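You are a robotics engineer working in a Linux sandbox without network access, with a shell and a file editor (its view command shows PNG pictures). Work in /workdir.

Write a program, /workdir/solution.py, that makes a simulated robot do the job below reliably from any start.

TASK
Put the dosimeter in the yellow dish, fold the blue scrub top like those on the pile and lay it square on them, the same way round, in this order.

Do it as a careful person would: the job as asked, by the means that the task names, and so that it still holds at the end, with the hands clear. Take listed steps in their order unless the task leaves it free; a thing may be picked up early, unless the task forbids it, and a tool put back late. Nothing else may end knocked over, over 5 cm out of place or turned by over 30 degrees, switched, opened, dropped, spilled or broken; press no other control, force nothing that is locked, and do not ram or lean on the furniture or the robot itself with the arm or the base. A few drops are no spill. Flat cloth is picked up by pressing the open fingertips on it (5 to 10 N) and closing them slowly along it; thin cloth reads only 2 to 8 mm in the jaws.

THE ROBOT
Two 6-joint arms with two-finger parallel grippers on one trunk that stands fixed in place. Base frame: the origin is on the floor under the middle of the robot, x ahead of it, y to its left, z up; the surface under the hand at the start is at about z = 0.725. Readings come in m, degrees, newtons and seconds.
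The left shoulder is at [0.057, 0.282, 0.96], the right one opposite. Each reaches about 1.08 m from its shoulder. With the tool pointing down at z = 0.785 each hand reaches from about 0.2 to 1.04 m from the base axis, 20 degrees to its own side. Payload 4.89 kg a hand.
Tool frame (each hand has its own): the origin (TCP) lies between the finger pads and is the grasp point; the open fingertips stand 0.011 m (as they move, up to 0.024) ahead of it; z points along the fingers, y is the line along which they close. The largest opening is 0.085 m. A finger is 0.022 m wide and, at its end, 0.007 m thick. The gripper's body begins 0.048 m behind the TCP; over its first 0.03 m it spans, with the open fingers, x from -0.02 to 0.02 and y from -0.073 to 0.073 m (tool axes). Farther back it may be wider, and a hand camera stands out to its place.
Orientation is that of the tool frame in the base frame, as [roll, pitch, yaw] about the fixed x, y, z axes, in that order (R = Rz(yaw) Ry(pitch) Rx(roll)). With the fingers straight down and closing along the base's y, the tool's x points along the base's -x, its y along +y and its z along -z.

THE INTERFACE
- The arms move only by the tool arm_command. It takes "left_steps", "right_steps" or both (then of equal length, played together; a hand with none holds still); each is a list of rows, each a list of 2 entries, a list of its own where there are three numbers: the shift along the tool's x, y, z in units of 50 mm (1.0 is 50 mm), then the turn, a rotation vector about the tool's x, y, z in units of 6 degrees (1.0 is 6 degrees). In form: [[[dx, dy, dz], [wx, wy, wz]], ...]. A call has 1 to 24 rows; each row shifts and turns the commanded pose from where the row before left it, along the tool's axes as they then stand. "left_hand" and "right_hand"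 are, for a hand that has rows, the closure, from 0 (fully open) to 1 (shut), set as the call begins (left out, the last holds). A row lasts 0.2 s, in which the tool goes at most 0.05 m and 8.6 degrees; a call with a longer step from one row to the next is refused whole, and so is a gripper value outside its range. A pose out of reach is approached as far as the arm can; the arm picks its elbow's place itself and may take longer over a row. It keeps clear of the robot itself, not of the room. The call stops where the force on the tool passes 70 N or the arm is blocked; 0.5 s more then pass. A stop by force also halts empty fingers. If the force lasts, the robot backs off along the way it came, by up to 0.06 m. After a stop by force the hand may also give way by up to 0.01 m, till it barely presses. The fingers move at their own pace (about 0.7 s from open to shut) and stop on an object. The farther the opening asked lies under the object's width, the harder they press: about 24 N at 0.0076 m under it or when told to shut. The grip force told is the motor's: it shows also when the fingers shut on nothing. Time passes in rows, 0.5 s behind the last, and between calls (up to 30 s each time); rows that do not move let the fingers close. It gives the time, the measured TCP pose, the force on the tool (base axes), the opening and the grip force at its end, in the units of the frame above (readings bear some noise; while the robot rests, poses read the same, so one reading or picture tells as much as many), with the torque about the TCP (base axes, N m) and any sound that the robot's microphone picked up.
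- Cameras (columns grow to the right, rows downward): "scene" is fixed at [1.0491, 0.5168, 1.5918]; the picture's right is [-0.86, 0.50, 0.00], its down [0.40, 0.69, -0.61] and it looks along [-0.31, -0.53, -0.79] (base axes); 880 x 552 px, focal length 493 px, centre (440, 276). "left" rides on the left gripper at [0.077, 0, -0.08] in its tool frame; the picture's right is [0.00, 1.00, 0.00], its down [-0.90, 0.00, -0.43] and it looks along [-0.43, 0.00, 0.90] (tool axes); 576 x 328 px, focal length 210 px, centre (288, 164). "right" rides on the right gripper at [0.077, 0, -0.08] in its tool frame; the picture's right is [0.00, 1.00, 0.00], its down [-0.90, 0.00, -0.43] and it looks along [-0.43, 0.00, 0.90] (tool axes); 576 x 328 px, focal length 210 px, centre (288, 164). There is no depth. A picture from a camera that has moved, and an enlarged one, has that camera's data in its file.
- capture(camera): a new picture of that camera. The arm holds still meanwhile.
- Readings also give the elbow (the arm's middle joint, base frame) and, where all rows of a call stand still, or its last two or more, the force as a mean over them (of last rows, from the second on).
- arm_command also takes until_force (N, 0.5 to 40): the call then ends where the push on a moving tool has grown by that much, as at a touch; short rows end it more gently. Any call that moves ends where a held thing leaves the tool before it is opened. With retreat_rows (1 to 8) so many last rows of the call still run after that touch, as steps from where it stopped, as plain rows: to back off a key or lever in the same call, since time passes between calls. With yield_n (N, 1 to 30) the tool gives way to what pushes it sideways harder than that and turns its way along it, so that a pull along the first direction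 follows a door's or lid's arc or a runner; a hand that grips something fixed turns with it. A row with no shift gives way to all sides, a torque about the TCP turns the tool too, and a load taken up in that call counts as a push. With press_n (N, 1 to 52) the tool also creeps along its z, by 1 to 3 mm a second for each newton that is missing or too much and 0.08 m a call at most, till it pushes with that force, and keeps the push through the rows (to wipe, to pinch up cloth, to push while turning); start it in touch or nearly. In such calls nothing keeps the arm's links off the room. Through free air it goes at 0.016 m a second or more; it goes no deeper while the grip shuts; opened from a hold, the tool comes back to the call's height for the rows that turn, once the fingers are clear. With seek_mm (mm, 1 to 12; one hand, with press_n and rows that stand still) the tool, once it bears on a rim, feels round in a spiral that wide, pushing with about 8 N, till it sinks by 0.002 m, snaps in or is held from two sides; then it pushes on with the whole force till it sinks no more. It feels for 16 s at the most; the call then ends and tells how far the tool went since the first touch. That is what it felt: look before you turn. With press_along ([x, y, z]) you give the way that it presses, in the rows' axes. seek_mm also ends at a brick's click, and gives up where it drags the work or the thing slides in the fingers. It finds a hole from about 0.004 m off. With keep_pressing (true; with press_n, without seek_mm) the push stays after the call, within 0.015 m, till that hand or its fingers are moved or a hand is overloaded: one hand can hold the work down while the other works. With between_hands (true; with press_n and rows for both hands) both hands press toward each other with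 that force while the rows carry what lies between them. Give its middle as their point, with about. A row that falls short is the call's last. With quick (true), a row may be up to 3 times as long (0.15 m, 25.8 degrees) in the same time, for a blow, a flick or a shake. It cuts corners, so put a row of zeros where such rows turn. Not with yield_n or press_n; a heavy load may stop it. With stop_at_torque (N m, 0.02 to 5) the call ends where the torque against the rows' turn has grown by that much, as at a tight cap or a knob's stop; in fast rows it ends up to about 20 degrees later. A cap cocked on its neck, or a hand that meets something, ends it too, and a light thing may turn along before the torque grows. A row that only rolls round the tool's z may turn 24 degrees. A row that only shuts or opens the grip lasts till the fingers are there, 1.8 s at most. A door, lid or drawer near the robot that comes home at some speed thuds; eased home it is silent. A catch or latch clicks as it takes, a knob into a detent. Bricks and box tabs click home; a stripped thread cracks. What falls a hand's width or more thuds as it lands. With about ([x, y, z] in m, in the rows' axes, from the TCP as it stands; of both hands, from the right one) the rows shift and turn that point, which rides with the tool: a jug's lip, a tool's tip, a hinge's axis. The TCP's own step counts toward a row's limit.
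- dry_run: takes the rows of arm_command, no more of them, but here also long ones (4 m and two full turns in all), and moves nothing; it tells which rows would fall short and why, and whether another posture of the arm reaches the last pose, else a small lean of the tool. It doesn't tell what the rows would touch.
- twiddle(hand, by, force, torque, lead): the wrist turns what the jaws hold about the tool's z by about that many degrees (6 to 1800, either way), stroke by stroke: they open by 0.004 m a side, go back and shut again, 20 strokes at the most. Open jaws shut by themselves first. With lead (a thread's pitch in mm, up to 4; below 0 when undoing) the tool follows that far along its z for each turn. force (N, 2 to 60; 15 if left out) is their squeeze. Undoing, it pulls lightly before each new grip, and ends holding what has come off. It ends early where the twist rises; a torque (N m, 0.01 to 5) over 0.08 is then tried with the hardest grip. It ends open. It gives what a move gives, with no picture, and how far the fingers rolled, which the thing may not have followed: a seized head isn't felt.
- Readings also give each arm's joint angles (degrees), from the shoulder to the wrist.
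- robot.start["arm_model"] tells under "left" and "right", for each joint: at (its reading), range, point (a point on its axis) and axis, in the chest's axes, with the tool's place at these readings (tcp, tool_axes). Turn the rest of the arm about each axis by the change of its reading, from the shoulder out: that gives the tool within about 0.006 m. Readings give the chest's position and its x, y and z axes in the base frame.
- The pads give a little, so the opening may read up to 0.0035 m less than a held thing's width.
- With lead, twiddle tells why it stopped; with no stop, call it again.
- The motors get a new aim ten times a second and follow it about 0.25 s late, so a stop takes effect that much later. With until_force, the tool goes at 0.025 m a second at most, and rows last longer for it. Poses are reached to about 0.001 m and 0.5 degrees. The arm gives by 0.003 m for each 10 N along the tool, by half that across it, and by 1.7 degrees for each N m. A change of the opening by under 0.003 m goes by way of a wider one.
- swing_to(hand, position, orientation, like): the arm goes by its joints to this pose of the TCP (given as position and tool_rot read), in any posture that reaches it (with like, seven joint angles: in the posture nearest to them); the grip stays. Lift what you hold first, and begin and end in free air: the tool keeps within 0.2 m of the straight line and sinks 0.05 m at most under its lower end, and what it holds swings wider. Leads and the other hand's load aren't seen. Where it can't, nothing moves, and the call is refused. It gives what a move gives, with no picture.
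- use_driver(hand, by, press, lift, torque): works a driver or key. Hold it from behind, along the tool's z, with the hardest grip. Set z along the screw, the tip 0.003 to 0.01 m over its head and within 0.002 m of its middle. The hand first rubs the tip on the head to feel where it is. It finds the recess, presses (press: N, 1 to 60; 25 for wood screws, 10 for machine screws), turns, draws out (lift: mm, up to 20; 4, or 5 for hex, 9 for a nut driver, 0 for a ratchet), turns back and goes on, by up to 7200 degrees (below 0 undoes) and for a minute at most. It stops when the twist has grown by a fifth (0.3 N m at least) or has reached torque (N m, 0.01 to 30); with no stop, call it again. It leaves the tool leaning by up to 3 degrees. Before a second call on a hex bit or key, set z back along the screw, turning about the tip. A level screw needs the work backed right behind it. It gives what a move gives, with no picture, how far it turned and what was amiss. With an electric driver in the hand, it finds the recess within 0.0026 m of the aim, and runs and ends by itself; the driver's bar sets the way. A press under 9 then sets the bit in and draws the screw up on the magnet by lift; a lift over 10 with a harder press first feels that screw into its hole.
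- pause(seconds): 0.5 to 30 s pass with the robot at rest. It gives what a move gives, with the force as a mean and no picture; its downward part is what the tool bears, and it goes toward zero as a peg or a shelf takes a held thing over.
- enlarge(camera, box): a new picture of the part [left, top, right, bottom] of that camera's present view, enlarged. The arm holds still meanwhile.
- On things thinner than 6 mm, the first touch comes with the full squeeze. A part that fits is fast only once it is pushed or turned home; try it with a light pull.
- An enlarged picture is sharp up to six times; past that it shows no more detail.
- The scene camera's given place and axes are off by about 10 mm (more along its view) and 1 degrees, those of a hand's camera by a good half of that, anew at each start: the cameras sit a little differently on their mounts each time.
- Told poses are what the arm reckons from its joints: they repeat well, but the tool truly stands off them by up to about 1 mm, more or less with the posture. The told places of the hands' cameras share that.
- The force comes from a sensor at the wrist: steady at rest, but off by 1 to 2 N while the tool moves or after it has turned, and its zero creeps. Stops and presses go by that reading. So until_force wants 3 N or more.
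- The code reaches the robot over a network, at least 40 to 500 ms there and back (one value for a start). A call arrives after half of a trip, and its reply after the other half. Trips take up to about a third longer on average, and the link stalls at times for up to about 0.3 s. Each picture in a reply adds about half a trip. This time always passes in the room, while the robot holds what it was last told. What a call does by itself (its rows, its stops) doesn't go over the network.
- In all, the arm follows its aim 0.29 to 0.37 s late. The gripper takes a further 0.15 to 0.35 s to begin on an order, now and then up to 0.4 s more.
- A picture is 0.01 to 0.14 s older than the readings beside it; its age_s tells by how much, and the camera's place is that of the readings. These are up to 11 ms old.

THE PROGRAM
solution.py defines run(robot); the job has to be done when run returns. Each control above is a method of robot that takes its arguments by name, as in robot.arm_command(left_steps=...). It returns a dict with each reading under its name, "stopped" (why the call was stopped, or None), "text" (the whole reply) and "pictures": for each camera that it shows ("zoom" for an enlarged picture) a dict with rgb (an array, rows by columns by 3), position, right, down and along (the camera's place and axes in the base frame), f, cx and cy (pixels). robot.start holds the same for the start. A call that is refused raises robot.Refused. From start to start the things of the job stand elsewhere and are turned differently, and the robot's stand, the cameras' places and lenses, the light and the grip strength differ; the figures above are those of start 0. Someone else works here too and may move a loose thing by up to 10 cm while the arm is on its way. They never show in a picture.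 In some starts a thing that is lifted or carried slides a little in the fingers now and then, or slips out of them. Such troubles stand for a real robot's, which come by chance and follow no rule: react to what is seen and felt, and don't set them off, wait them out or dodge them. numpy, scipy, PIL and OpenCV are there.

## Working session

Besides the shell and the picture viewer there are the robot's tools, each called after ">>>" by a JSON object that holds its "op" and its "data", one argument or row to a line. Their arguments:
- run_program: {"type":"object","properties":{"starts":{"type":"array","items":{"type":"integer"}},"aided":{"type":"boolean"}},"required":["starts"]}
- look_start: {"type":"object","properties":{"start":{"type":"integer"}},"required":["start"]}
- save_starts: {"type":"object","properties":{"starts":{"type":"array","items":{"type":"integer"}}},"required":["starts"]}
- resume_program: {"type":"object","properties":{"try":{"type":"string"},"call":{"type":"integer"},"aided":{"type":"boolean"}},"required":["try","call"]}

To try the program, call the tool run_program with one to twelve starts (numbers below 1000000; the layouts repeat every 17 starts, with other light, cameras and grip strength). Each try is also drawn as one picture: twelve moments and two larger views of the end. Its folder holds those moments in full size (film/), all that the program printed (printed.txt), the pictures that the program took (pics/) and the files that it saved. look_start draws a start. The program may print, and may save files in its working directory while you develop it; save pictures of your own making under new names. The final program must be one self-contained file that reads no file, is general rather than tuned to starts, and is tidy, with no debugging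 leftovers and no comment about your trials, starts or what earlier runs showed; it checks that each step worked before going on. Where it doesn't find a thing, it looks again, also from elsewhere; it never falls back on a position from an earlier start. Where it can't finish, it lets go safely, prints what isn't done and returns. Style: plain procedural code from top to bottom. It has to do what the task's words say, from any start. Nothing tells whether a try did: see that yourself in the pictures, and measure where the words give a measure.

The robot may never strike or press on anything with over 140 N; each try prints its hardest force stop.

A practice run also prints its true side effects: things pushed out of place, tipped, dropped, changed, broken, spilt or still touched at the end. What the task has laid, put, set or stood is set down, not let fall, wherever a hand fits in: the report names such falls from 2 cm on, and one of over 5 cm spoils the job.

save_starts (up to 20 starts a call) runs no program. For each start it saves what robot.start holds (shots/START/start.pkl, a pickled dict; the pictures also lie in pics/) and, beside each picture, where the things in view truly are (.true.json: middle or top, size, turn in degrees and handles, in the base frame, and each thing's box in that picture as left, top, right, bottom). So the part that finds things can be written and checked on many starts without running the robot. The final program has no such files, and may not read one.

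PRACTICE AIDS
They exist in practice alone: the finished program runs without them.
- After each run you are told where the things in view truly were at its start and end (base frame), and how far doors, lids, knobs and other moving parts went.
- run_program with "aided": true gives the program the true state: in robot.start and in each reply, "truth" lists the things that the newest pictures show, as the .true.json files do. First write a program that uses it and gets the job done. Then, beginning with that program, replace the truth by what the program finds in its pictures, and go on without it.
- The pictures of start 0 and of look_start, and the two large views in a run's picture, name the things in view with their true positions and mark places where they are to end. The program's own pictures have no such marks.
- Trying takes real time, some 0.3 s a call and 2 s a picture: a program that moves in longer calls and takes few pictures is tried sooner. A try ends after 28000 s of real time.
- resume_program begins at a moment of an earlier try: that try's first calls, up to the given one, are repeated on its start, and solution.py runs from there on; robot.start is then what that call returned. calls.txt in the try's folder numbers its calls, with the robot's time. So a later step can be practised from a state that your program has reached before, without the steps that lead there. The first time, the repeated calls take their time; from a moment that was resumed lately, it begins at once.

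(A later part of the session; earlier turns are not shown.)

```bash
cd /workdir/dev; wc -l a_base.py b_see.py c_dosimeter.py d_cloth.py; grep -n "SECONDS_ALLOWED" *.py; cat d_cloth.py
```

```text
  361 a_base.py
  228 b_see.py
  140 c_dosimeter.py
  532 d_cloth.py
 1261 total
a_base.py:28:SECONDS_ALLOWED = 25000
a_base.py:174:    return state["began"] + SECONDS_ALLOWED - time.monotonic()


# ---------------------------------------------------------------- holding cloth

NARROW, WIDE, THINNEST = 0.035, 0.06, 0.0009
ANY_WAY = (0, -20, 20, -40, 40, -60, 60, 90)
REACH = np.array([(0.1, 1.025), (0.2, 1.078), (0.3, 1.088), (0.4, 1.072), (0.6, 1.02), (0.8, 0.915)])


def right_end(span=0.69):
    """The y at which the right hand works on cloth of this span: beside the pile, and with room for the left hand."""
    return max(corners(state["pile"])[:, 1].max() + 0.065, min(state["bench"]["end"] - 0.07 - span, 0.005))


def tips():
    return {hand: tip_of(pose_of(hand)) for hand in HANDS if hand in state["holding"]}


def facing(points):
    """The direction ahead of the line between the left and the right hand's place."""
    return wrap(heading(points["left"] - points["right"]) - 90) if len(points) == 2 else 0.0


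def span_of(points):
    return length(points["left"][:2] - points["right"][:2])


def within_reach(hand, point):
    """The point, drawn in toward the arm's foot as far as the hand's reach at that height asks."""
    out = point[:2] - FOOT[hand]
    return np.append(FOOT[hand] + out * min(np.interp(point[2] - TABLE, *REACH.T) / length(out), 1), point[2])


def stations_between(first, last):
    """Places for the fingertips on their way, in reach and no farther apart than the cloth between them allows."""
    turn = facing(last) - facing(first)
    count = int(np.ceil(max(*(length(last[hand] - first[hand]) / 0.19 for hand in last), abs(turn) / 28, 1)))
    for share in np.linspace(0, 1, count + 1)[1:]:
        points = {hand: first[hand] + share * (last[hand] - first[hand]) for hand in last}
        if len(points) == 2:
            middle, span = sum(points.values()) / 2, span_of(first) + share * (span_of(last) - span_of(first))
            for hand, point in points.items():
                point[:2] = middle[:2] + span / 2 * unit(facing(first) + share * turn + 90 * SIDE[hand])
            for _ in range(30):
                pull = (points["left"] - points["right"]) * max(1 - span / span_of(points), 0) / 2
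                points = {hand: within_reach(hand, point - SIDE[hand] * pull) for hand, point in points.items()}
        yield {hand: within_reach(hand, point) for hand, point in points.items()}


def check_hold():
    for hand in state["holding"]:
        if reading(hand, "finger_gap") < THINNEST:
            raise Trouble(f"the {hand} hand has no hold on the cloth")


def carry(stations, speed=0.24, turns=None, last_lean=(0.0, 0.0)):
    """Take the fingertips that hold the cloth through stations; the fingers turn with the line between the hands."""
    steps = [tips()]
    for station in stations:
        steps += stations_between(steps[-1], {hand: np.add(point, [0, 0, TABLE]) for hand, point in station.items()})
    ways = {hand: [pose_of(hand)] for hand in steps[0]}
    for number, points in enumerate(steps[1:], 1):
        turned = {hand: facing(points) - facing(steps[0]) + (turns or {}).get(hand, 0) * min(2 * number / len(steps), 1)
                  for hand in points}
        lean = np.multiply(last_lean, max(number + 3 - len(steps), 0) / 2)
        choices = {hand: carry_choices(hand, point, ways[hand][0][5] + turned[hand], lean) for hand, point in points.items()}
        for hand, pose in best_poses(choices).items():
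            ways[hand].append(pose)
    stopped = move({hand: way[1:] for hand, way in ways.items()}, speed)
    check_hold()
    if stopped:
        raise Trouble(f"the cloth could not be carried: {stopped}")


def pinch(spots, opening=NARROW, turns=ANY_WAY, roll_to_come=0.0, level=TABLE, thickness=THINNEST):
    """Press each named hand's fingertips on the cloth at its (place, closing direction), close them and lift a little.

    A hand that then holds less than the thickness smooths its pleat out and pinches again.
    """
    if seconds_left() < 0:
        raise Trouble("the time is up")
    drawn_back = 0.012 * (opening / FULL_OPENING) ** 3
    grips = best_poses({hand: grip_choices(hand, point, level - drawn_back, closing, turns, roll_to_come)
                        for hand, (point, closing) in spots.items()})
    move({hand: above(hand, grip, 0.13) for hand, grip in grips.items()}, BRISK, dict.fromkeys(grips, opening))
    stopped = move({hand: [shifted(grip, dz=dz) for dz in (0.035, 0.014, 0.004, 0)] for hand, grip in grips.items()})
    if stopped:
        raise Trouble(f"the fingers do not get down to the cloth: {stopped}")
    state["holding"] |= set(grips)
    for again in range(3):
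        if again:
            move({hand: shifted(grip, dz=drawn_back + 0.002) for hand, grip in grips.items()}, 0.06)
            set_fingers(dict.fromkeys(grips, opening))
            move(grips)
        for width in np.linspace(opening, 0, 1 + again + round(opening / 0.03))[1:]:
            set_fingers(dict.fromkeys(grips, width), 2, press_n=7 + 1.5 * again)
        move({hand: above(hand, grip, 0.028) for hand, grip in grips.items()}, 0.06)
        grips = {hand: grip for hand, grip in grips.items() if reading(hand, "finger_gap") < thickness}
        if not grips:
            break
    check_hold()


def let_go(*hands):
    """Open these hands, draw them back along their fingers and lift them."""
    ways = {}
    for hand in hands:
        back = shifted(pose_of(hand), *(-0.04 * tool_axes(pose_of(hand))[:, 2]))
        ways[hand] = [pose_of(hand)] * 4 + [(pose_of(hand) + back) / 2, back, above(hand, back, 0.1)]
    move(ways, opening={hand: NARROW for hand in hands})
    state["holding"] -= set(hands)


# ---------------------------------------------------------------- spreading and folding

FOLDED, HEM_TO_FOLD = 0.372, {"left": 0.265, "right": 0.277}


def look_at_cloth():
    """The loose cloth's outline, with the view and the hand that took it."""
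    hand = "right" if "left" in state["holding"] else "left"
    y = right_end() + (0.355 if hand == "left" else 0.075)
    pose = make_pose([bench_edge(y) + 0.02, y], TABLE + 0.54, 0, (9, 0))
    while not reachable(hand, pose):
        pose[3:5] += 2 * unit(bearing(hand, pose) + 25)
    view = view_from(hand, pose)
    outline = find_loose_cloth(view)
    if outline is None or len(on_bench(outline)[0]) < 100:
        raise Trouble("the scrub top is nowhere to be seen")
    return {"outline": outline, "view": view, "hand": hand}


def look_for_neckline(top, z):
    closer = look_closer(top["hand"], top["view"], np.append(place(top, (0, 0.07)), z), 0.14)
    return find_neckline(closer, top, z)


def tip_toward(outline, degrees, lead=0.0):
    """A place just inside the outline's farthest usable tip in this direction, and the way that tip points."""
    usable = (np.linalg.norm(outline - FOOT["left"], axis=1) < 1.02) & (outline[:, 0] > bench_edge(outline[:, 1]) + 0.01)
    index = np.argmax(np.where(usable, outline @ unit(degrees) + lead, -np.inf))
    pointing = wrap(heading(directions(outline, 20)[index]) - 90)
    return outline[index] - 0.024 * unit(pointing), pointing


def free_corner(outline):
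    """The cloth's near right tip; where it is drawn out, a corner that trails toward the robot comes first."""
    x, y = outline.T
    trailing = (np.minimum(np.roll(x, 25), np.roll(x, -25)) - x > 0.015) & (np.ptp(y) > 0.42) & (y > y.min() + 0.08)
    return tip_toward(outline, -153, 0.16 * trailing)


def first_on_cloth(outline, hand, points, depth=0.02):
    """The first of these points that lies this deep in the outline, on the bench and in the hand's reach."""
    contour = (outline * 1000).astype(np.float32)
    for point in points:
        if (cv2.pointPolygonTest(contour, point * 1000, True) > depth * 1000
                and length(point - FOOT[hand]) < 1.0 and point[0] > bench_edge(point[1]) + 0.02):
            return point
    raise OutOfReach(f"the {hand} hand finds no place to take the top")


def draw_out(pointing):
    """Lift the cloth clear with the left hand and lay it down at full length; gives the tip at its other end."""
    tail, way = np.array([bench_edge(right_end()) + 0.11, right_end() + 0.015]), unit(70)
    turn = wrap(70 - pointing)
    if abs(pose_of("left")[5] + turn) > 140:
        turn -= 360 * np.sign(turn)
    carry([{"left": (*(tips()["left"][:2] + tail) / 2, 0.4)}, {"left": (*(tail - 0.08 * way), 0.8)}], 0.33,
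          {"left": np.clip(turn, -140 - pose_of("left")[5], 140 - pose_of("left")[5])})
    carry([{"left": (*(tail + 0.44 * way), 0.17)}, {"left": (*(tail + 0.72 * way), 0.02)}])
    return tip_toward(look_at_cloth()["outline"], -77)


def farthest(hand, y, up):
    """The greatest x that the hand's fingertips get to at this y and this height over the bench."""
    return FOOT[hand][0] + np.sqrt(np.interp(up, *REACH.T) ** 2 - (y - FOOT[hand][1]) ** 2)


def hang_before_bench(up):
    """Lift the cloth till it hangs before the bench, and stretch it between the hands; gives their span."""
    span = span_of(tips())
    ys = {"right": right_end(span) + 0.045, "left": right_end(span) + 0.035 + span}
    carry([{hand: (*tip[:2], up / 3) for hand, tip in tips().items()},
           {hand: (bench_edge(y) - 0.12, y, up) for hand, y in ys.items()}], 0.33)
    away = tips()["right"] - tips()["left"]
    move({"right": shifted(pose_of("right"), *(0.14 * away / length(away)))}, 0.03, until_force=3)
    check_hold()
    return 0.97 * span_of(tips())


def drag_over_edge(span, depth):
    """Draw this much of the hanging cloth over the bench's edge, which smooths it, and lower the hands."""
    ys = {"right": right_end(span), "left": right_end(span) + span}
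    first, drawn, last = {}, {}, {}
    for hand, y in ys.items():
        choices = [(bench_edge(y) + depth - 0.7 * (up - 0.03), y, up) for up in np.arange(0.05, 0.5, 0.01)]
        first[hand] = (bench_edge(y) - 0.04, y, 0.2)
        drawn[hand] = next(point for point in choices if point[0] < farthest(hand, *point[1:]))
        last[hand] = (min(bench_edge(y) + depth, farthest(hand, y, 0) - 0.02), y, 0.015)
    carry([first, drawn, drawn, last])


def drag_flat(span, depth):
    """Draw the hanging cloth over the bench's edge with low hands; gives the middle between them, headed back."""
    y = right_end(span)
    right = np.array([min(bench_edge(y) + depth, farthest("right", y, 0) - 0.01), y])
    slant = -np.degrees(min(2 * (bench_edge(y) + depth - right[0]), 0.08) / span)
    ends = {"right": right, "left": right + span * unit(90 + slant)}
    way = ends["left"][0] - bench_edge(ends["left"][1])
    carry([{hand: (*(end - back * unit(slant)), up) for hand, end in ends.items()}
           for back, up in ((way + 0.06, 0.12), (way - 0.05, 0.06), (0.04, 0.04), (0, 0.012))])
    return {"origin": sum(tips().values())[:2] / 2, "heading": facing(tips()) + 180}


def near_sleeve(top, hand):
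    """The outermost place on the top's near sleeve or shoulder that this hand can pinch, and the way its edge runs."""
    line = [(-out, np.interp(out, *HALF_TOP[2:7].T) + inside)
            for out in np.arange(0.3, 0.14, -0.01) for inside in (0.02, 0.026, 0.032, 0.038)]
    return first_on_cloth(top["outline"], hand, place(top, line)), top["heading"] + 58


def lay_out():
    """Lay the cloth out from the two tips that the hands hold; gives the top's likeliest place."""
    drag_over_edge(hang_before_bench(0.6), 0.54)
    let_go("left")
    return fit_top(look_at_cloth())


def turn_over(top):
    """Change the right hand over to the near sleeve, or else to a free corner, and take the left end again."""
    sleeve_shows = top["score"] > 0.65
    aim = place(top, (-0.22, 0.11)) if sleeve_shows else free_corner(top["outline"])[0]
    too_far = length(aim - FOOT["right"]) - 0.97
    if too_far > 0:
        x, y, _ = tips()["right"]
        carry([{"right": (x, y, 0.08)}, {"right": (x, y - min(0.03 + 1.5 * too_far, 0.38), PILE_HEIGHT + 0.025)}])
        top = fit_top(look_at_cloth())
    let_go("right")
    pinch({"right": near_sleeve(top, "right") if sleeve_shows else free_corner(top["outline"])})
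    x, y, _ = tips()["right"]
    carry([{"right": (x + 0.1, y - 0.18, 0.1)}])
    pinch({"left": tip_toward(look_at_cloth()["outline"], 115)})


def trails_on_right(outline):
    return outline[np.argmax(outline @ unit(170)), 1] < outline[:, 1].mean()


def open_out():
    """Work the cloth until its collar and one sleeve lie flat and face up, the other sleeve in the right hand."""
    tip = free_corner(look_at_cloth()["outline"])
    pinch({"left": tip})
    pinch({"right": draw_out(tip[1])})
    for turns in range(4):
        top = lay_out()
        if top["score"] > 0.48 and look_for_neckline(top, TABLE + 0.004):
            return top
        if turns == 3 or (turns and top["score"] < 0.65 and not trails_on_right(top["outline"])):
            break
        turn_over(top)
    raise Trouble("the top does not open out")


def spread_from_sleeves():
    """Lay the top face down with its hem toward the robot, and take it by the hem's corners."""
    span = hang_before_bench(0.62)
    drag_over_edge(span, TOP_LENGTH + 0.055 - np.interp(span / 2, *HALF_TOP[2:7].T))
    let_go(*HANDS)
    outline = look_at_cloth()["outline"]
    ends = {hand: outline[np.argmax(outline @ unit(153 * SIDE[hand]))] for hand in HANDS}
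    if abs(span_of(ends) - 2 * HALF_BODY) > 0.09:
        raise Trouble("the top's hem does not lie open")
    inward = {hand: unit(facing(ends) - 53 * SIDE[hand]) for hand in HANDS}
    pinch({hand: (first_on_cloth(outline, hand, end + np.outer(np.arange(0.034, 0.06, 0.003), inward[hand]), 0.016),
                  facing(ends) + 90) for hand, end in ends.items()})


def far_edge(top, outline):
    """The top's frame set on the middle of the straight edge that lies about at its origin, and that edge's length."""
    points = local(top, outline)
    edge = points[(np.abs(points[:, 0]) < 0.16) & (np.abs(points[:, 1]) < 0.09)]
    if len(edge) < 100:
        raise Trouble("the top does not lie where it was laid")
    slope, down = np.polyfit(*edge.T, 1)
    top = {"origin": place(top, (0, down)), "heading": top["heading"] + np.degrees(slope)}
    points = local(top, outline)
    across = points[points[:, 1] > -0.06, 0]
    return dict(top, origin=place(top, ((across.min() + across.max()) / 2, 0)), width=np.ptp(across))


def spread_from_hem():
    """Lay the top's lower part face up and flat, and take it at both ends of the line that it is folded on."""
    held = drag_flat(hang_before_bench(0.72), 0.43)
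    let_go("left")
    outline = look_at_cloth()["outline"]
    seen = far_edge(held, outline)
    if abs(seen["width"] - 2 * HALF_BODY) > 0.08:
        raise Trouble("the top does not lie flat from its hem")
    hem = {name: (held[name] + seen[name]) / 2 for name in held}
    for hand in HANDS:
        line = [(-SIDE[hand] * out, -HEM_TO_FOLD[hand]) for out in np.arange(0.27, 0.12, -0.003)]
        spot = first_on_cloth(outline, hand, place(hem, line))
        if hand in state["holding"]:
            let_go(hand)
        pinch({hand: (spot, hem["heading"])}, (NARROW + WIDE) / 2)


def fold_in_two():
    """Lay the top face up, collar toward the robot, with its lower part under it; gives its fold's place."""
    fold = drag_flat(hang_before_bench(0.44), FOLDED + 0.015)
    let_go(*HANDS)
    return fold


def measure_folded(fold):
    """The half folded top's place by its collar, and the place of its fold."""
    seen = look_at_cloth()
    fold = far_edge(fold, seen["outline"])
    top = look_for_neckline(dict(seen, origin=place(fold, (0, -FOLDED)), heading=fold["heading"]), TABLE + 0.012)
    if top is None:
        raise Trouble("the collar does not show on the half folded top")
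    collar = snap(top, seen["outline"], COLLAR, 0.012)["origin"]
    aside, down = local(fold, collar)
    straight = abs(aside) < 0.03 and abs(down + FOLDED) < 0.021 and abs(fold["width"] - 2 * HALF_BODY - 0.02) < 0.06
    return dict(top, origin=collar, length=-down, straight=straight), fold


def fold_straight(top):
    """Spread the opened top and fold it in two; a crooked fold is taken up by the sleeves and made again."""
    sleeves = {"left": near_sleeve(top, "left")}
    for _ in range(3):
        pinch(sleeves)
        spread_from_sleeves()
        spread_from_hem()
        fold = fold_in_two()
        bring_pile_in_reach()
        top, fold = measure_folded(fold)
        if top["straight"]:
            return top, fold
        print("The fold is crooked.")
        put_down()
        put_pile_back()
        sleeves = {hand: (tip_toward(top["outline"], top["heading"] - 85 * SIDE[hand])[0], top["heading"]) for hand in HANDS}
    raise Trouble("the top does not fold straight")


# ---------------------------------------------------------------- the pile

PILE_MAP = np.stack(np.meshgrid(np.arange(0.19, -0.19, -CELL), np.arange(-0.05, 0.41, CELL)), -1)


def push_pile(distance):
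    """Slide the pile to its left, or to its right if the distance is negative, by its lowest garment."""
    pile, side = state["pile"], np.sign(distance)
    way = unit(pile["heading"] + 90 * side)
    point = place(pile, (-side * (pile["width"] / 2 + 0.009), pile["length"] / 2 + 0.005))
    for ahead in range(0, 22, 3):
        z = TABLE - 0.001 + 0.6 * WIDE * np.radians(ahead)
        touch = tip_pose(np.append(point, z), pile["heading"] - 90 * side, 22 * way + ahead * unit(pile["heading"]))
        if reachable("right", shifted(touch, *(-0.02 * way))) and reachable("right", shifted(touch, *(abs(distance) * way))):
            break
    first = shifted(touch, *(-0.014 * way))
    over = shifted(first, *(-0.008 * way), 0.035)
    move({"right": [above("right", shifted(over, *(-0.02 * way)), 0.12), over]}, opening={"right": WIDE})
    if not move({"right": first}, 0.04, until_force=4):
        move({"right": shifted(touch, *(abs(distance) * way))}, 0.05)
    back = shifted(pose_of("right"), *(-0.014 * way))
    move({"right": [back, above("right", shifted(back, *(-0.02 * way)), 0.12)]}, 0.1)
    state["pile"] = dict(pile, origin=pile["origin"] + way * max((back - first)[:2] @ way, 0))


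def bring_pile_in_reach():
    """Look where the pile is, and slide it toward the left hand until that reaches its right edge."""
    for _ in range(4):
        pile = measure_pile()
        shifts = np.arange(0, 0.4, 0.005)
        corner = place(pile, np.outer(shifts, (1, 0)) + (0.022 - pile["width"] / 2, pile["length"] - 0.023))
        lacking = shifts[np.argmax(np.linalg.norm(corner - FOOT["left"], axis=1) < 1.06)]
        if lacking == 0:
            return
        state.setdefault("pile's place", middle_of(pile)[:2])
        push_pile(lacking + 0.035)
    raise Trouble("the pile does not come into the left hand's reach")


def put_pile_back():
    """Slide the pile back to where it was found, if it was slid away from there."""
    if "pile's place" not in state:
        return
    for _ in range(3):
        push_pile(local(state["pile"], state["pile's place"])[0])
        seen = find_pile(look_at_pile()) or state["pile"]
        origin = middle_of(seen)[:2] + state["pile"]["length"] / 2 * unit(seen["heading"])
        state["pile"] = dict(state["pile"], origin=origin, heading=seen["heading"])
        if abs(local(state["pile"], state["pile's place"])[0]) < 0.02:
            del state["pile's place"]
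            return
    raise Trouble("the pile does not go back to its place")


def lay_on_pile(top, fold):
    """Take the top along one of its long fold lines, and lay it on the pile with both sides folded under."""
    pile = state["pile"]
    half, over_hem = pile["width"] / 2, max(2 * top["length"] - TOP_LENGTH + 0.01, 0.085)
    spots = {"left": place(fold, (half + 0.007, -0.026)), "right": place(top, (half + 0.002, over_hem))}
    pinch({hand: (spot, top["heading"] + 90) for hand, spot in spots.items()}, WIDE,
          (0, -15, 15, 22, 30), 190, TABLE + 0.002, thickness=0.0042)
    between = (pile["length"] + top["length"] - span_of(spots)) / 2 - 0.021

    def slack_span(up):
        return span_of(spots) - 0.06 * max(up - 0.35, 0)

    def lifted(aside, up, turn=0):
        right = tips()["right"][:2] + [0, aside]
        return {"right": (*right, up), "left": (*(right + slack_span(up) * unit(facing(spots) + 90 + turn)), up)}

    def station(along, up):
        return {hand: (*place(pile, (along - half, between + SIDE[hand] * slack_span(up) / 2)), PILE_HEIGHT + up)
                for hand in HANDS}

    flank, end = half + 0.006 + HALF_BODY - WIDE / 2, 2 * half - 0.025
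    carry([lifted(0.05, 0.12), lifted(0.12, 0.3), lifted(0.12, flank + 0.2, 20), station(0.32, flank + 0.19)],
          turns={"right": min(-28 - pose_of("right")[5], 0)})
    carry([station(0.32, flank + 0.16), station(0.16, flank), station(0.06, flank - 0.045), station(-0.013, flank - 0.045)], 0.2)
    carry([station(-0.008, flank - 0.085), station(0.03, end - 0.022), station(end / 2, end / 2), station(end - 0.04, 0.045),
           station(end, 0.022)], 0.2, last_lean=45 * unit(pile["heading"] - 90))
    let_go(*HANDS)


def scan_pile():
    """A close-up of the pile, and how far the cloth stands over the pile's own height all over PILE_MAP."""
    views = [look_closer("right", look_at_pile(shift), middle_of(state["pile"]), 0.25)
             for shift in ((0, 0), (-0.08, 0.06), (-0.05, -0.08))]
    return views[0], cloth_heights(views, place(state["pile"], PILE_MAP)) - PILE_HEIGHT


def pat_smooth():
    """Pat down the highest humps of the top on the pile; gives the last scan of it."""
    for _ in range(4):
        view, heights = scan_pile()
        humps = ndimage.gaussian_filter(np.maximum(heights, 0), 4)
        if humps.max() < 0.036:
            return view, heights
        spot = place(state["pile"], PILE_MAP.reshape(-1, 2)[humps.argmax()])
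        pat = best_poses({"right": grip_choices("right", spot, TABLE + PILE_HEIGHT + 0.008, 45, (0, 20, -20))})["right"]
        way = [above("right", pat, 0.14), shifted(pat, dz=0.045)]
        move({"right": way}, opening={"right": 0.025})
        move({"right": pat}, 0.04, until_force=5)
        move({"right": way[::-1]})
    return scan_pile()


def check_on_pile(view, heights):
    pile = state["pile"]
    aside, short = np.abs(PILE_MAP[..., 0]) - pile["width"] / 2, pile["length"] - PILE_MAP[..., 1]
    outside = np.max([aside, -short, -PILE_MAP[..., 1] - 0.005], 0)
    body = (outside < -0.017) & (PILE_MAP[..., 1] > 0.07) & (short - aside > 0.06)
    neck = find_neckline(view, pile, TABLE + PILE_HEIGHT + 0.016)
    if np.sum(heights[outside > 0.016] >= -PILE_HEIGHT) * CELL ** 2 > 0.0001:
        raise Trouble("the top sticks out from the pile")
    if np.sum(heights[body] < 0.003) * CELL ** 2 > 0.0003:
        raise Trouble("the top does not cover the pile")
    if np.percentile(heights[body], 99) > 0.046:
        raise Trouble("the top does not lie smooth")
    if neck is None or np.abs(local(pile, neck["origin"])).max() > 0.027:
        raise Trouble("the top's collar does not show where the others' do")


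# ---------------------------------------------------------------- the job

ATTEMPTS, SECONDS_TO_FOLD = 24, 2500


def put_down():
    """Free both hands; cloth that is still held is first laid on the free part of the bench."""
    state["holding"] = set([hand for hand in tips() if reading(hand, "finger_gap") >= THINNEST][:1])
    for hand in HANDS:
        if hand not in state["holding"]:
            lift = np.clip(TABLE + 0.16 - pose_of(hand)[2], 0, 0.12)
            move({hand: [pose_of(hand)] * 3 + [above(hand, pose_of(hand), lift), rest_pose(hand)]}, opening={hand: WIDE})
    for hand, tip in tips().items():
        if tip[2] > TABLE + 0.08 or over_pile(tip, 0):
            y = right_end() + 0.25 + 0.12 * SIDE[hand]
            carry([{hand: (*tip[:2], max(tip[2] - TABLE, 0.5))}]
                  + [{hand: (bench_edge(y) + inward, y, up)} for inward, up in ((0.05, 0.78), (0.14, 0.72), (0.36, 0.04))])
        let_go(hand)


def clear_pile():
    """Take the top off the pile, if it lies there."""
    inside = ndimage.distance_transform_edt(scan_pile()[1] > 0.007) * CELL
    if inside.max() > 0.03:
        spot = place(state["pile"], PILE_MAP.reshape(-1, 2)[inside.argmax()])
        pinch({"right": (spot, 90)}, level=TABLE + PILE_HEIGHT + 0.008)
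        put_down()


def fold_and_pile_top():
    for attempt in range(1, ATTEMPTS + 1):
        try:
            if attempt > 1:
                put_down()
                clear_pile()
                put_pile_back()
            measure_pile()
            lay_on_pile(*fold_straight(open_out()))
            check_on_pile(*pat_smooth())
            return
        except Trouble as trouble:
            if attempt == ATTEMPTS or seconds_left() < SECONDS_TO_FOLD:
                raise
            print(f"Folding anew, since {trouble}.")


def run(robot):
    state.clear()
    state.update(robot=robot, reply=robot.start, began=time.monotonic(), holding=set(),
                 mount={hand: np.zeros(6) for hand in HANDS})
    undone = "The dosimeter is not in the dish and the scrub top is not folded"
    try:
        put_dosimeter_in_dish(look_round())
        undone = "The scrub top does not lie neatly folded on the pile"
        fold_and_pile_top()
        print("The dosimeter is in the dish, and the scrub top lies folded on the pile.")
    except Trouble as trouble:
        print(f"{undone}: {trouble}.")
    for step in (put_down, put_pile_back, put_down):
        try:
            step()
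        except Trouble as trouble:
            print(f"In leaving the bench, {trouble}.")
```

```bash
cd /workdir/dev; cat a_base.py b_see.py c_dosimeter.py d_cloth.py > final2.txt; sed 's/^SECONDS_ALLOWED = 25000/SECONDS_ALLOWED = 11000/' final2.txt > ../solution.py; cd ..; python3 -m pyflakes solution.py 2>&1 | head; python3 - <<'E'
import ast,re,builtins
s=open('/workdir/solution.py').read()
t=ast.parse(s)
defs=set()
for n in t.body:
    if isinstance(n,(ast.FunctionDef,ast.ClassDef)): defs.add(n.name)
    if isinstance(n,ast.Assign):
        for x in ast.walk(n.targets[0]):
            if isinstance(x,ast.Name): defs.add(x.id)
for d in sorted(defs):
    if len(re.findall(r'\b'+d+r'\b',s))<2: print('unused',d)
import symtable
def walk(tb):
    for sy in tb.get_symbols():
        if sy.is_global() and sy.is_referenced(): yield sy.get_name()
    for c in tb.get_children(): yield from walk(c)
import importlib.util
sp=importlib.util.spec_from_file_location('s','/workdir/solution.py'); m=importlib.util.module_from_spec(sp); sp.loader.exec_module(m)
print('undefined',{g for g in walk(symtable.symtable(s,'s','exec')) if not hasattr(m,g) and not hasattr(builtins,g)})
E
diff dev/final1.txt solution.py; sed -n 1,361p solution.py
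```

```text
python3.13: No module named pyflakes
unused run
undefined set()
27a28
> SECONDS_ALLOWED = 11000
171a173,176
> def seconds_left():
>     return state["began"] + SECONDS_ALLOWED - time.monotonic()
> 
> 
803a809,810
>     if seconds_left() < 0:
>         raise Trouble("the time is up")
838c845
< FOLDED, HEM_TO_FOLD = 0.372, {"left": 0.267, "right": 0.279}
---
> FOLDED, HEM_TO_FOLD = 0.372, {"left": 0.265, "right": 0.277}
987c994
< def spread_from_sleeves(top):
---
> def spread_from_sleeves():
989d995
<     pinch({"left": near_sleeve(top, "left")})
1048,1050c1054,1074
<     if abs(aside) > 0.035 or abs(down + FOLDED) > 0.021 or abs(fold["width"] - 2 * HALF_BODY - 0.02) > 0.06:
<         raise Trouble("the top is not folded straight")
<     return {"origin": collar, "heading": fold["heading"], "length": -down}, fold
---
>     straight = abs(aside) < 0.03 and abs(down + FOLDED) < 0.021 and abs(fold["width"] - 2 * HALF_BODY - 0.02) < 0.06
>     return dict(top, origin=collar, length=-down, straight=straight), fold
> 
> 
> def fold_straight(top):
>     """Spread the opened top and fold it in two; a crooked fold is taken up by the sleeves and made again."""
>     sleeves = {"left": near_sleeve(top, "left")}
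>     for _ in range(3):
>         pinch(sleeves)
>         spread_from_sleeves()
>         spread_from_hem()
>         fold = fold_in_two()
>         bring_pile_in_reach()
>         top, fold = measure_folded(fold)
>         if top["straight"]:
>             return top, fold
>         print("The fold is crooked.")
>         put_down()
>         put_pile_back()
>         sleeves = {hand: (tip_toward(top["outline"], top["heading"] - 85 * SIDE[hand])[0], top["heading"]) for hand in HANDS}
>     raise Trouble("the top does not fold straight")
1084c1108
<         lacking = shifts[np.argmax(np.linalg.norm(corner - FOOT["left"], axis=1) < REACH[:, 1].max())]
---
>         lacking = shifts[np.argmax(np.linalg.norm(corner - FOOT["left"], axis=1) < 1.06)]
1088c1112
<         push_pile(lacking + 0.06)
---
>         push_pile(lacking + 0.035)
1111c1135
<     spots = {"left": place(fold, (half + 0.007, -0.026)), "right": place(top, (half + 0.005, over_hem))}
---
>     spots = {"left": place(fold, (half + 0.007, -0.026)), "right": place(top, (half + 0.002, over_hem))}
1114c1138
<     between = (pile["length"] + top["length"] - span_of(spots)) / 2 - 0.014
---
>     between = (pile["length"] + top["length"] - span_of(spots)) / 2 - 0.021
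1124,1125c1148,1149
<         downs = {hand: between - 0.03 * along + SIDE[hand] * slack_span(up) / 2 for hand in HANDS}
<         return {hand: (*place(pile, (along - half, down)), PILE_HEIGHT + up) for hand, down in downs.items()}
---
>         return {hand: (*place(pile, (along - half, between + SIDE[hand] * slack_span(up) / 2)), PILE_HEIGHT + up)
>                 for hand in HANDS}
1177,1178c1201
< ATTEMPTS = 18
< LAST_BEGINNING = 18000  # seconds after which the folding is not begun anew
---
> ATTEMPTS, SECONDS_TO_FOLD = 24, 2500
1213,1217c1236
<             spread_from_sleeves(open_out())
<             spread_from_hem()
<             fold = fold_in_two()
<             bring_pile_in_reach()
<             lay_on_pile(*measure_folded(fold))
---
>             lay_on_pile(*fold_straight(open_out()))
1221c1240
<             if attempt == ATTEMPTS or time.monotonic() - state["began"] > LAST_BEGINNING:
---
>             if attempt == ATTEMPTS or seconds_left() < SECONDS_TO_FOLD:
"""Put the dosimeter in the dish, then spread, fold and pile the scrub top.

A hand's pose is six numbers: the TCP's x, y, z, the lean of the fingers away from straight
down (degrees toward +x and toward +y) and the yaw (degrees; 0 closes along y, camera behind).
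"""
import itertools
import time

import cv2
import numpy as np
from scipy import ndimage
from scipy.optimize import least_squares
from scipy.spatial import cKDTree
from scipy.spatial.transform import Rotation

TABLE = 0.725
HANDS = ("left", "right")
SIDE = {"left": 1, "right": -1}
OTHER = {"left": "right", "right": "left"}
FOOT = {"left": np.array([0.06, 0.42]), "right": np.array([0.06, -0.42])}
SHOULDER_Z, UPPER_ARM, ELBOW_WIDTH, FOREARM = 0.96, 0.425, 0.17, 0.392
WRIST_OFFSET, WRIST_LINK, TOOL_LENGTH = 0.134, 0.1, 0.242
FULL_OPENING, FINGERTIP, FINGER_WIDTH = 0.085, 0.022, 0.022
CAMERA = np.array([0.077, 0, -0.08])
BRISK = 0.42
DOSIMETER_SIZE, DOSIMETER_HEIGHT, DISH_HEIGHT, DISH_FLOOR = (0.032, 0.056), 0.017, 0.022, 0.004
PILE_HEIGHT = 0.039
SECONDS_ALLOWED = 11000

state = {}


class Trouble(Exception):
    """A step has not worked."""


class OutOfReach(Trouble):
    """The arms cannot take up the poses that a step needs."""


# ---------------------------------------------------------------- geometry

def unit(degrees):
    return np.array([np.cos(np.radians(degrees)), np.sin(np.radians(degrees))])


def heading(vector):
    return float(np.degrees(np.arctan2(vector[1], vector[0])))


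def wrap(degrees, period=360.0):
    return (degrees + period / 2) % period - period / 2


def length(vector):
    return float(np.linalg.norm(vector))


def make_pose(xy, z, yaw=0.0, lean=(0.0, 0.0)):
    return np.array([xy[0], xy[1], z, lean[0], lean[1], yaw], float)


def tool_axes(pose):
    lean, yaw = (cv2.Rodrigues(np.radians(turn))[0] for turn in ([pose[4], -pose[3], 0.0], [0.0, 0.0, pose[5]]))
    return lean @ yaw * [-1, 1, -1]


def tip_pose(point, yaw, lean):
    """The pose that has the fingertips at this point, with their lowest corner at its height."""
    pose = make_pose(point, point[2], yaw, lean)
    axes = tool_axes(pose)
    pose[:3] += [0, 0, FINGER_WIDTH / 2 * abs(axes[2, 0])] - FINGERTIP * axes[:, 2]
    return pose


def tip_of(pose):
    return pose[:3] + FINGERTIP * tool_axes(pose)[:, 2]


def bearing(hand, xy):
    return heading(np.asarray(xy[:2]) - FOOT[hand])


def arm_posture(hand, pose):
    """Spare reach, wrist bend and roll at this pose, and the places of the arm's joints from the TCP back."""
    mirror = np.array([1, SIDE[hand], 1])
    axes = tool_axes(pose)
    x, z = axes[:, 0] * mirror, axes[:, 2] * mirror
    shoulder = np.append(FOOT["left"], SHOULDER_Z)
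    wrist = pose[:3] * mirror - TOOL_LENGTH * z - shoulder
    pan = np.arctan2(wrist[1], wrist[0]) + np.arcsin(WRIST_OFFSET / max(length(wrist[:2]), WRIST_OFFSET))
    out, across = np.array([np.cos(pan), np.sin(pan), 0]), np.array([-np.sin(pan), np.cos(pan), 0])
    pitch = np.arctan2(z @ out, -z[2])
    link = out * np.cos(pitch) + [0, 0, np.sin(pitch)]
    forearm_end = wrist - WRIST_LINK * link + WRIST_OFFSET * across
    stretch = length(forearm_end)
    rise = np.arctan2(forearm_end[2], forearm_end @ out) + np.arccos(
        np.clip((UPPER_ARM ** 2 + stretch ** 2 - FOREARM ** 2) / (2 * UPPER_ARM * stretch), -1, 1))
    elbow = UPPER_ARM * (out * np.cos(rise) + [0, 0, np.sin(rise)])
    roll = np.degrees(np.arctan2(x @ np.cross(z, link), -x @ link))
    expected = SIDE[hand] * pose[5] - np.degrees(pan)
    joints = np.array([wrist + TOOL_LENGTH * z, wrist, wrist - WRIST_LINK * link, forearm_end, elbow,
                       elbow - ELBOW_WIDTH * across, -WRIST_OFFSET * across])
    return {"spare": UPPER_ARM + FOREARM - stretch, "bend": np.degrees(np.arcsin(np.clip(z @ across, -1, 1))),
            "roll": expected + wrap(roll - expected), "joints": (joints + shoulder) * mirror,
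            "camera": pose[:3] + axes @ CAMERA}


def over_pile(point, margin):
    return "pile" in state and cv2.pointPolygonTest(corners(state["pile"], margin).astype(np.float32), point[:2], False) > 0


def reachable(hand, pose, spare=0.012):
    posture = arm_posture(hand, pose)
    return (spare < posture["spare"] < 0.6 and abs(posture["bend"]) < 66 and abs(posture["roll"]) < 168
            and posture["joints"][3, 2] > TABLE + 0.125
            and ("bench" not in state or posture["joints"][:, 1].max() < state["bench"]["end"] + 0.065)
            and posture["camera"][2] > TABLE + 0.045 + 0.025 * over_pile(posture["camera"], 0.025))


def clearance(postures):
    """How far the two arms stay from each other, each taken as a chain of balls from its camera to its shoulder."""
    balls = [np.vstack([each["camera"], each["joints"][2], resampled(each["joints"], 0.04)[2:]]) for each in postures]
    radii = [np.interp(range(len(chain)), (0, 1, 18, 21), (0.03, 0.055, 0.055, 0.08)) for chain in balls]
    return (np.linalg.norm(balls[0][:, None] - balls[1], axis=2) - radii[0][:, None] - radii[1]).min()


def best_poses(choices):
    """For each hand one of its (cost, place, yaw, lean) choices: the cheapest in reach that keep the arms apart."""
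    within = {hand: [] for hand in choices}
    for hand, found in within.items():
        for cost, point, yaw, lean in sorted(choices[hand], key=lambda choice: choice[0]):
            pose = tip_pose(point, yaw, lean)
            if reachable(hand, pose):
                found.append((cost, pose, arm_posture(hand, pose)))
            if len(found) == 30:
                break
        if not found:
            raise OutOfReach(f"the {hand} hand cannot reach {np.round(point, 2)}")
    best, lowest = None, np.inf
    for picks in itertools.product(*within.values()):
        costs, poses, postures = zip(*picks)
        if sum(costs) < lowest:
            room = clearance(postures) if len(picks) == 2 else np.inf
            cost = sum(costs) + 1000 * max(0.036 - room, 0)
            if room > 0.025 and cost < lowest:
                best, lowest = dict(zip(within, poses)), cost
    if best is None:
        raise OutOfReach("the arms would be in each other's way")
    return best


def grip_choices(hand, xy, z, closing, turns=(0,), roll_to_come=0.0):
    """Ways to set both fingertips down at a place, closing along this direction or one turned from it."""
    choices = []
    for yaw, turn, lean in itertools.product(wrap(closing - 90, 180) + np.array([-180, 0, 180]), turns, range(-36, 37, 6)):
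        rolls = np.abs(yaw + turn - bearing(hand, xy) + np.array([0, roll_to_come]))
        cost = abs(lean) + abs(turn) + rolls.sum() / 12 + 2 * max(rolls.max() - 150, 0)
        choices.append((cost, np.append(xy, z), yaw + turn, lean * unit(yaw + turn)))
    return choices


def carry_choices(hand, point, yaw, lean):
    """Ways to have the fingertips at a point in the air with about this yaw and lean."""
    outward = bearing(hand, point)
    return [(more + abs(aside) / 4 + abs(turn), point, yaw + turn, lean + more * unit(outward + aside))
            for more in range(0, 121, 6) for aside in (0, -40, 40) for turn in (0, -30, 30, -60, 60)
            if more or not aside]


# ---------------------------------------------------------------- motion

def seconds_left():
    return state["began"] + SECONDS_ALLOWED - time.monotonic()


def reading(hand, name):
    return state["reply"][f"{hand}_{name}"]


def pose_of(hand):
    axes = Rotation.from_euler("xyz", reading(hand, "tool_rot"), degrees=True).as_matrix()
    lean = np.degrees(np.arccos(np.clip(-axes[2, 2], -1, 1))) * unit(heading(axes[:, 2]))
    pose = np.concatenate([reading(hand, "position"), lean, [0.0]])
    twist = tool_axes(pose).T @ axes
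    joints = reading(hand, "joint angles")
    expected = SIDE[hand] * (joints[-1] - joints[0])
    pose[5] = expected + wrap(-heading(twist[:, 0]) - expected)
    return pose


def shifted(pose, dx=0.0, dy=0.0, dz=0.0):
    return pose + [dx, dy, dz, 0, 0, 0]


def above(hand, pose, height):
    """A pose over this one, and a little nearer to the arm so that it is in reach as well."""
    return shifted(pose, *(-1.8 * height ** 2 * unit(bearing(hand, pose))), height)


def command(rows, opening=None, **options):
    arguments = {f"{hand}_steps": steps for hand, steps in rows.items()}
    for hand, width in (opening or {}).items():
        arguments[f"{hand}_hand"] = float(np.clip(1 - width / FULL_OPENING, 0, 1))
    try:
        state["reply"] = state["robot"].arm_command(**arguments, **options)
    except state["robot"].Refused as refusal:
        return f"the move was refused ({refusal})"
    return state["reply"]["stopped"]


def move(ways, speed=0.24, opening=None, **options):
    """Take each named hand through its pose or list of poses; gives why it stopped short, if it did."""
    ways = {hand: np.vstack([pose_of(hand), way]) for hand, way in ways.items()}
    quick = speed > 0.245
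    most_shift, most_turn = speed * 0.2, 16.0 if quick else 8.0
    samples = {hand: [way[0]] for hand, way in ways.items()}
    for leg in range(max(len(way) for way in ways.values()) - 1):
        legs = {hand: way[min(leg + 1, len(way) - 1)] - samples[hand][-1] for hand, way in ways.items()}
        count = int(np.ceil(max(max(length(d[:3]) / most_shift, (length(d[3:5]) + abs(d[5])) / most_turn, 1)
                                for d in legs.values())))
        for hand, difference in legs.items():
            begin = samples[hand][-1]
            samples[hand] += [begin + difference * (k + 1) / count for k in range(count)]
    rows = {hand: [] for hand in ways}
    for hand, poses in samples.items():
        frames = [tool_axes(pose) for pose in poses]
        for k in range(len(poses) - 1):
            shift = frames[k].T @ (poses[k + 1][:3] - poses[k][:3])
            turn = Rotation.from_matrix(frames[k].T @ frames[k + 1]).as_rotvec(degrees=True)
            rows[hand].append([(shift / 0.05).tolist(), (turn / 6).tolist()])
    if quick:
        options["quick"] = True
    for first in range(0, max(len(steps) for steps in rows.values()), 24):
        stopped = command({hand: steps[first:first + 24] for hand, steps in rows.items()},
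                          opening if first == 0 else None, **options)
        if stopped:
            return stopped
        for hand, poses in samples.items():
            if length(pose_of(hand)[:3] - poses[:first + 25][-1][:3]) > 0.03:
                return f"the {hand} hand fell short"
    return None


def set_fingers(opening, rows=1, **options):
    return command({hand: [[[0, 0, 0], [0, 0, 0]]] * rows for hand in opening}, opening, **options)


def rest_pose(hand):
    return make_pose([0.42, 0.42 * SIDE[hand]], TABLE + 0.36)


# ---------------------------------------------------------------- pictures

def corrected(picture, mount):
    """The picture with its camera's place and axes put right by the mount's error (m, radians)."""
    axes = np.column_stack([picture["right"], picture["down"], picture["along"]])
    return {"rgb": picture["rgb"], "f": picture["f"], "middle": np.array([picture["cx"], picture["cy"]]) - 0.5,
            "position": picture["position"] + axes @ mount[:3],
            "axes": axes @ Rotation.from_rotvec(mount[3:]).as_matrix()}


def raw_picture(camera):
    return state["robot"].capture(camera=camera)["pictures"][camera]


def raw_close_up(camera, view, point, radius):
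    """An enlarged picture of what lies within the radius round a point of the camera's present view."""
    size = np.array(view["rgb"].shape[1::-1])
    half = np.clip(view["f"] * radius / length(point - view["position"]), 28, size[1] / 2) * size / size[1]
    middle = np.clip(to_pixels(view, point), half, size - half)
    box = np.round(np.concatenate([middle - half, middle + half])).astype(int).tolist()
    return state["robot"].enlarge(camera=camera, box=box)["pictures"]["zoom"]


def look(camera):
    return corrected(raw_picture(camera), state["mount"][camera])


def look_closer(camera, view, point, radius):
    return corrected(raw_close_up(camera, view, point, radius), state["mount"][camera])


def to_pixels(view, points):
    local = (np.asarray(points) - view["position"]) @ view["axes"]
    return view["middle"] + view["f"] * local[..., :2] / np.maximum(local[..., 2:], 1e-3)


def rays(view, pixels):
    flat = (np.asarray(pixels, float) - view["middle"]) / view["f"]
    return np.concatenate([flat, np.ones_like(flat[..., :1])], -1) @ view["axes"].T


def to_level(view, pixels, z):
    """Where the pixels' lines of sight meet the level plane at height z."""
    ray = rays(view, pixels)
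    return view["position"][:2] + ray[..., :2] * (z - view["position"][2]) / np.minimum(ray[..., 2:], -1e-3)


def viewing_pose(hand, target, distance, yaw=0.0, lean=(0.0, 0.0), spot=(0.0, -0.1)):
    """A pose from which the target shows at this spot of the picture (right, down; in focal lengths)."""
    sight = np.array([-0.43, 0, 0.90]) + spot[0] * np.array([0, 1, 0]) + spot[1] * np.array([-0.90, 0, -0.43])
    offset = CAMERA + distance * sight / length(sight)
    for extra in range(0, 90, 4):
        pose = make_pose([0, 0], 0, yaw, np.asarray(lean) + extra * unit(bearing(hand, target)))
        pose[:3] = target - tool_axes(pose) @ offset
        if reachable(hand, pose, 0.015):
            return pose
    raise Trouble(f"the {hand} hand cannot look at {np.round(target, 2)}")


def yellow_mask(rgb):
    red, green, blue = cv2.GaussianBlur(rgb, (0, 0), 0.6).astype(float).transpose(2, 0, 1)
    return np.minimum(red, green) - blue > 0.3 * red + 12


def yellow_patches(view, z):
    """The yellow patches of a picture as level rectangles at height z."""
    mask = yellow_mask(view["rgb"])
    labels, count = ndimage.label(ndimage.binary_dilation(mask, iterations=3))
    patches = []
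    for label in range(1, count + 1):
        pixels = np.argwhere(mask & (labels == label))[:, ::-1]
        if len(pixels) < 25:
            continue
        centre, size, angle = cv2.minAreaRect((to_level(view, pixels, z) * 1000).astype(np.float32))
        patches.append({"centre": np.array(centre) / 1000, "z": z, "size": np.sort(size) / 1000,
                        "along": angle if size[0] > size[1] else angle + 90})
    return patches


def find_yellow(view, z, size, slack):
    """The patch on the bench that is nearest to this size, or None."""
    misfit = lambda patch: np.abs(patch["size"] / size - 1).max()
    patches = [patch for patch in yellow_patches(view, z) if misfit(patch) < slack
               and 0.5 < patch["centre"][0] < 1.15 and abs(patch["centre"][1]) < 0.98]
    return min(patches, key=misfit, default=None)


def find_dosimeter(view):
    """The dosimeter's yellow label, on the bench or else on the pile, or None."""
    for floor in (0, PILE_HEIGHT):
        label = find_yellow(view, TABLE + floor + DOSIMETER_HEIGHT, [0.028, 0.049], 0.25)
        if label and over_pile(label["centre"], 0) == bool(floor):
            return label
    return None


def find_dish(view):
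    return find_yellow(view, TABLE + DISH_HEIGHT, [0.1, 0.12], 0.15)


def holds_dosimeter(view, dish):
    """Whether the dosimeter's case and display, which are not yellow, show in the dish and clear of its rim."""
    steps = np.linspace(-0.43, 0.43, 87)
    shares = np.stack(np.meshgrid(steps, steps), -1)
    points = place({"origin": dish["centre"], "heading": dish["along"]}, shares * dish["size"])
    red, _, blue = sample(view, view["rgb"], points, TABLE + DISH_HEIGHT).transpose(2, 0, 1)
    yellowness = (red - blue) / (red + blue + 1)
    dull = (yellowness < 0.45 * np.median(yellowness)) & (red < 1.1 * np.median(red))
    return dull.mean() > 0.015 and np.abs(shares[dull].mean(0)).max() < 0.3
```

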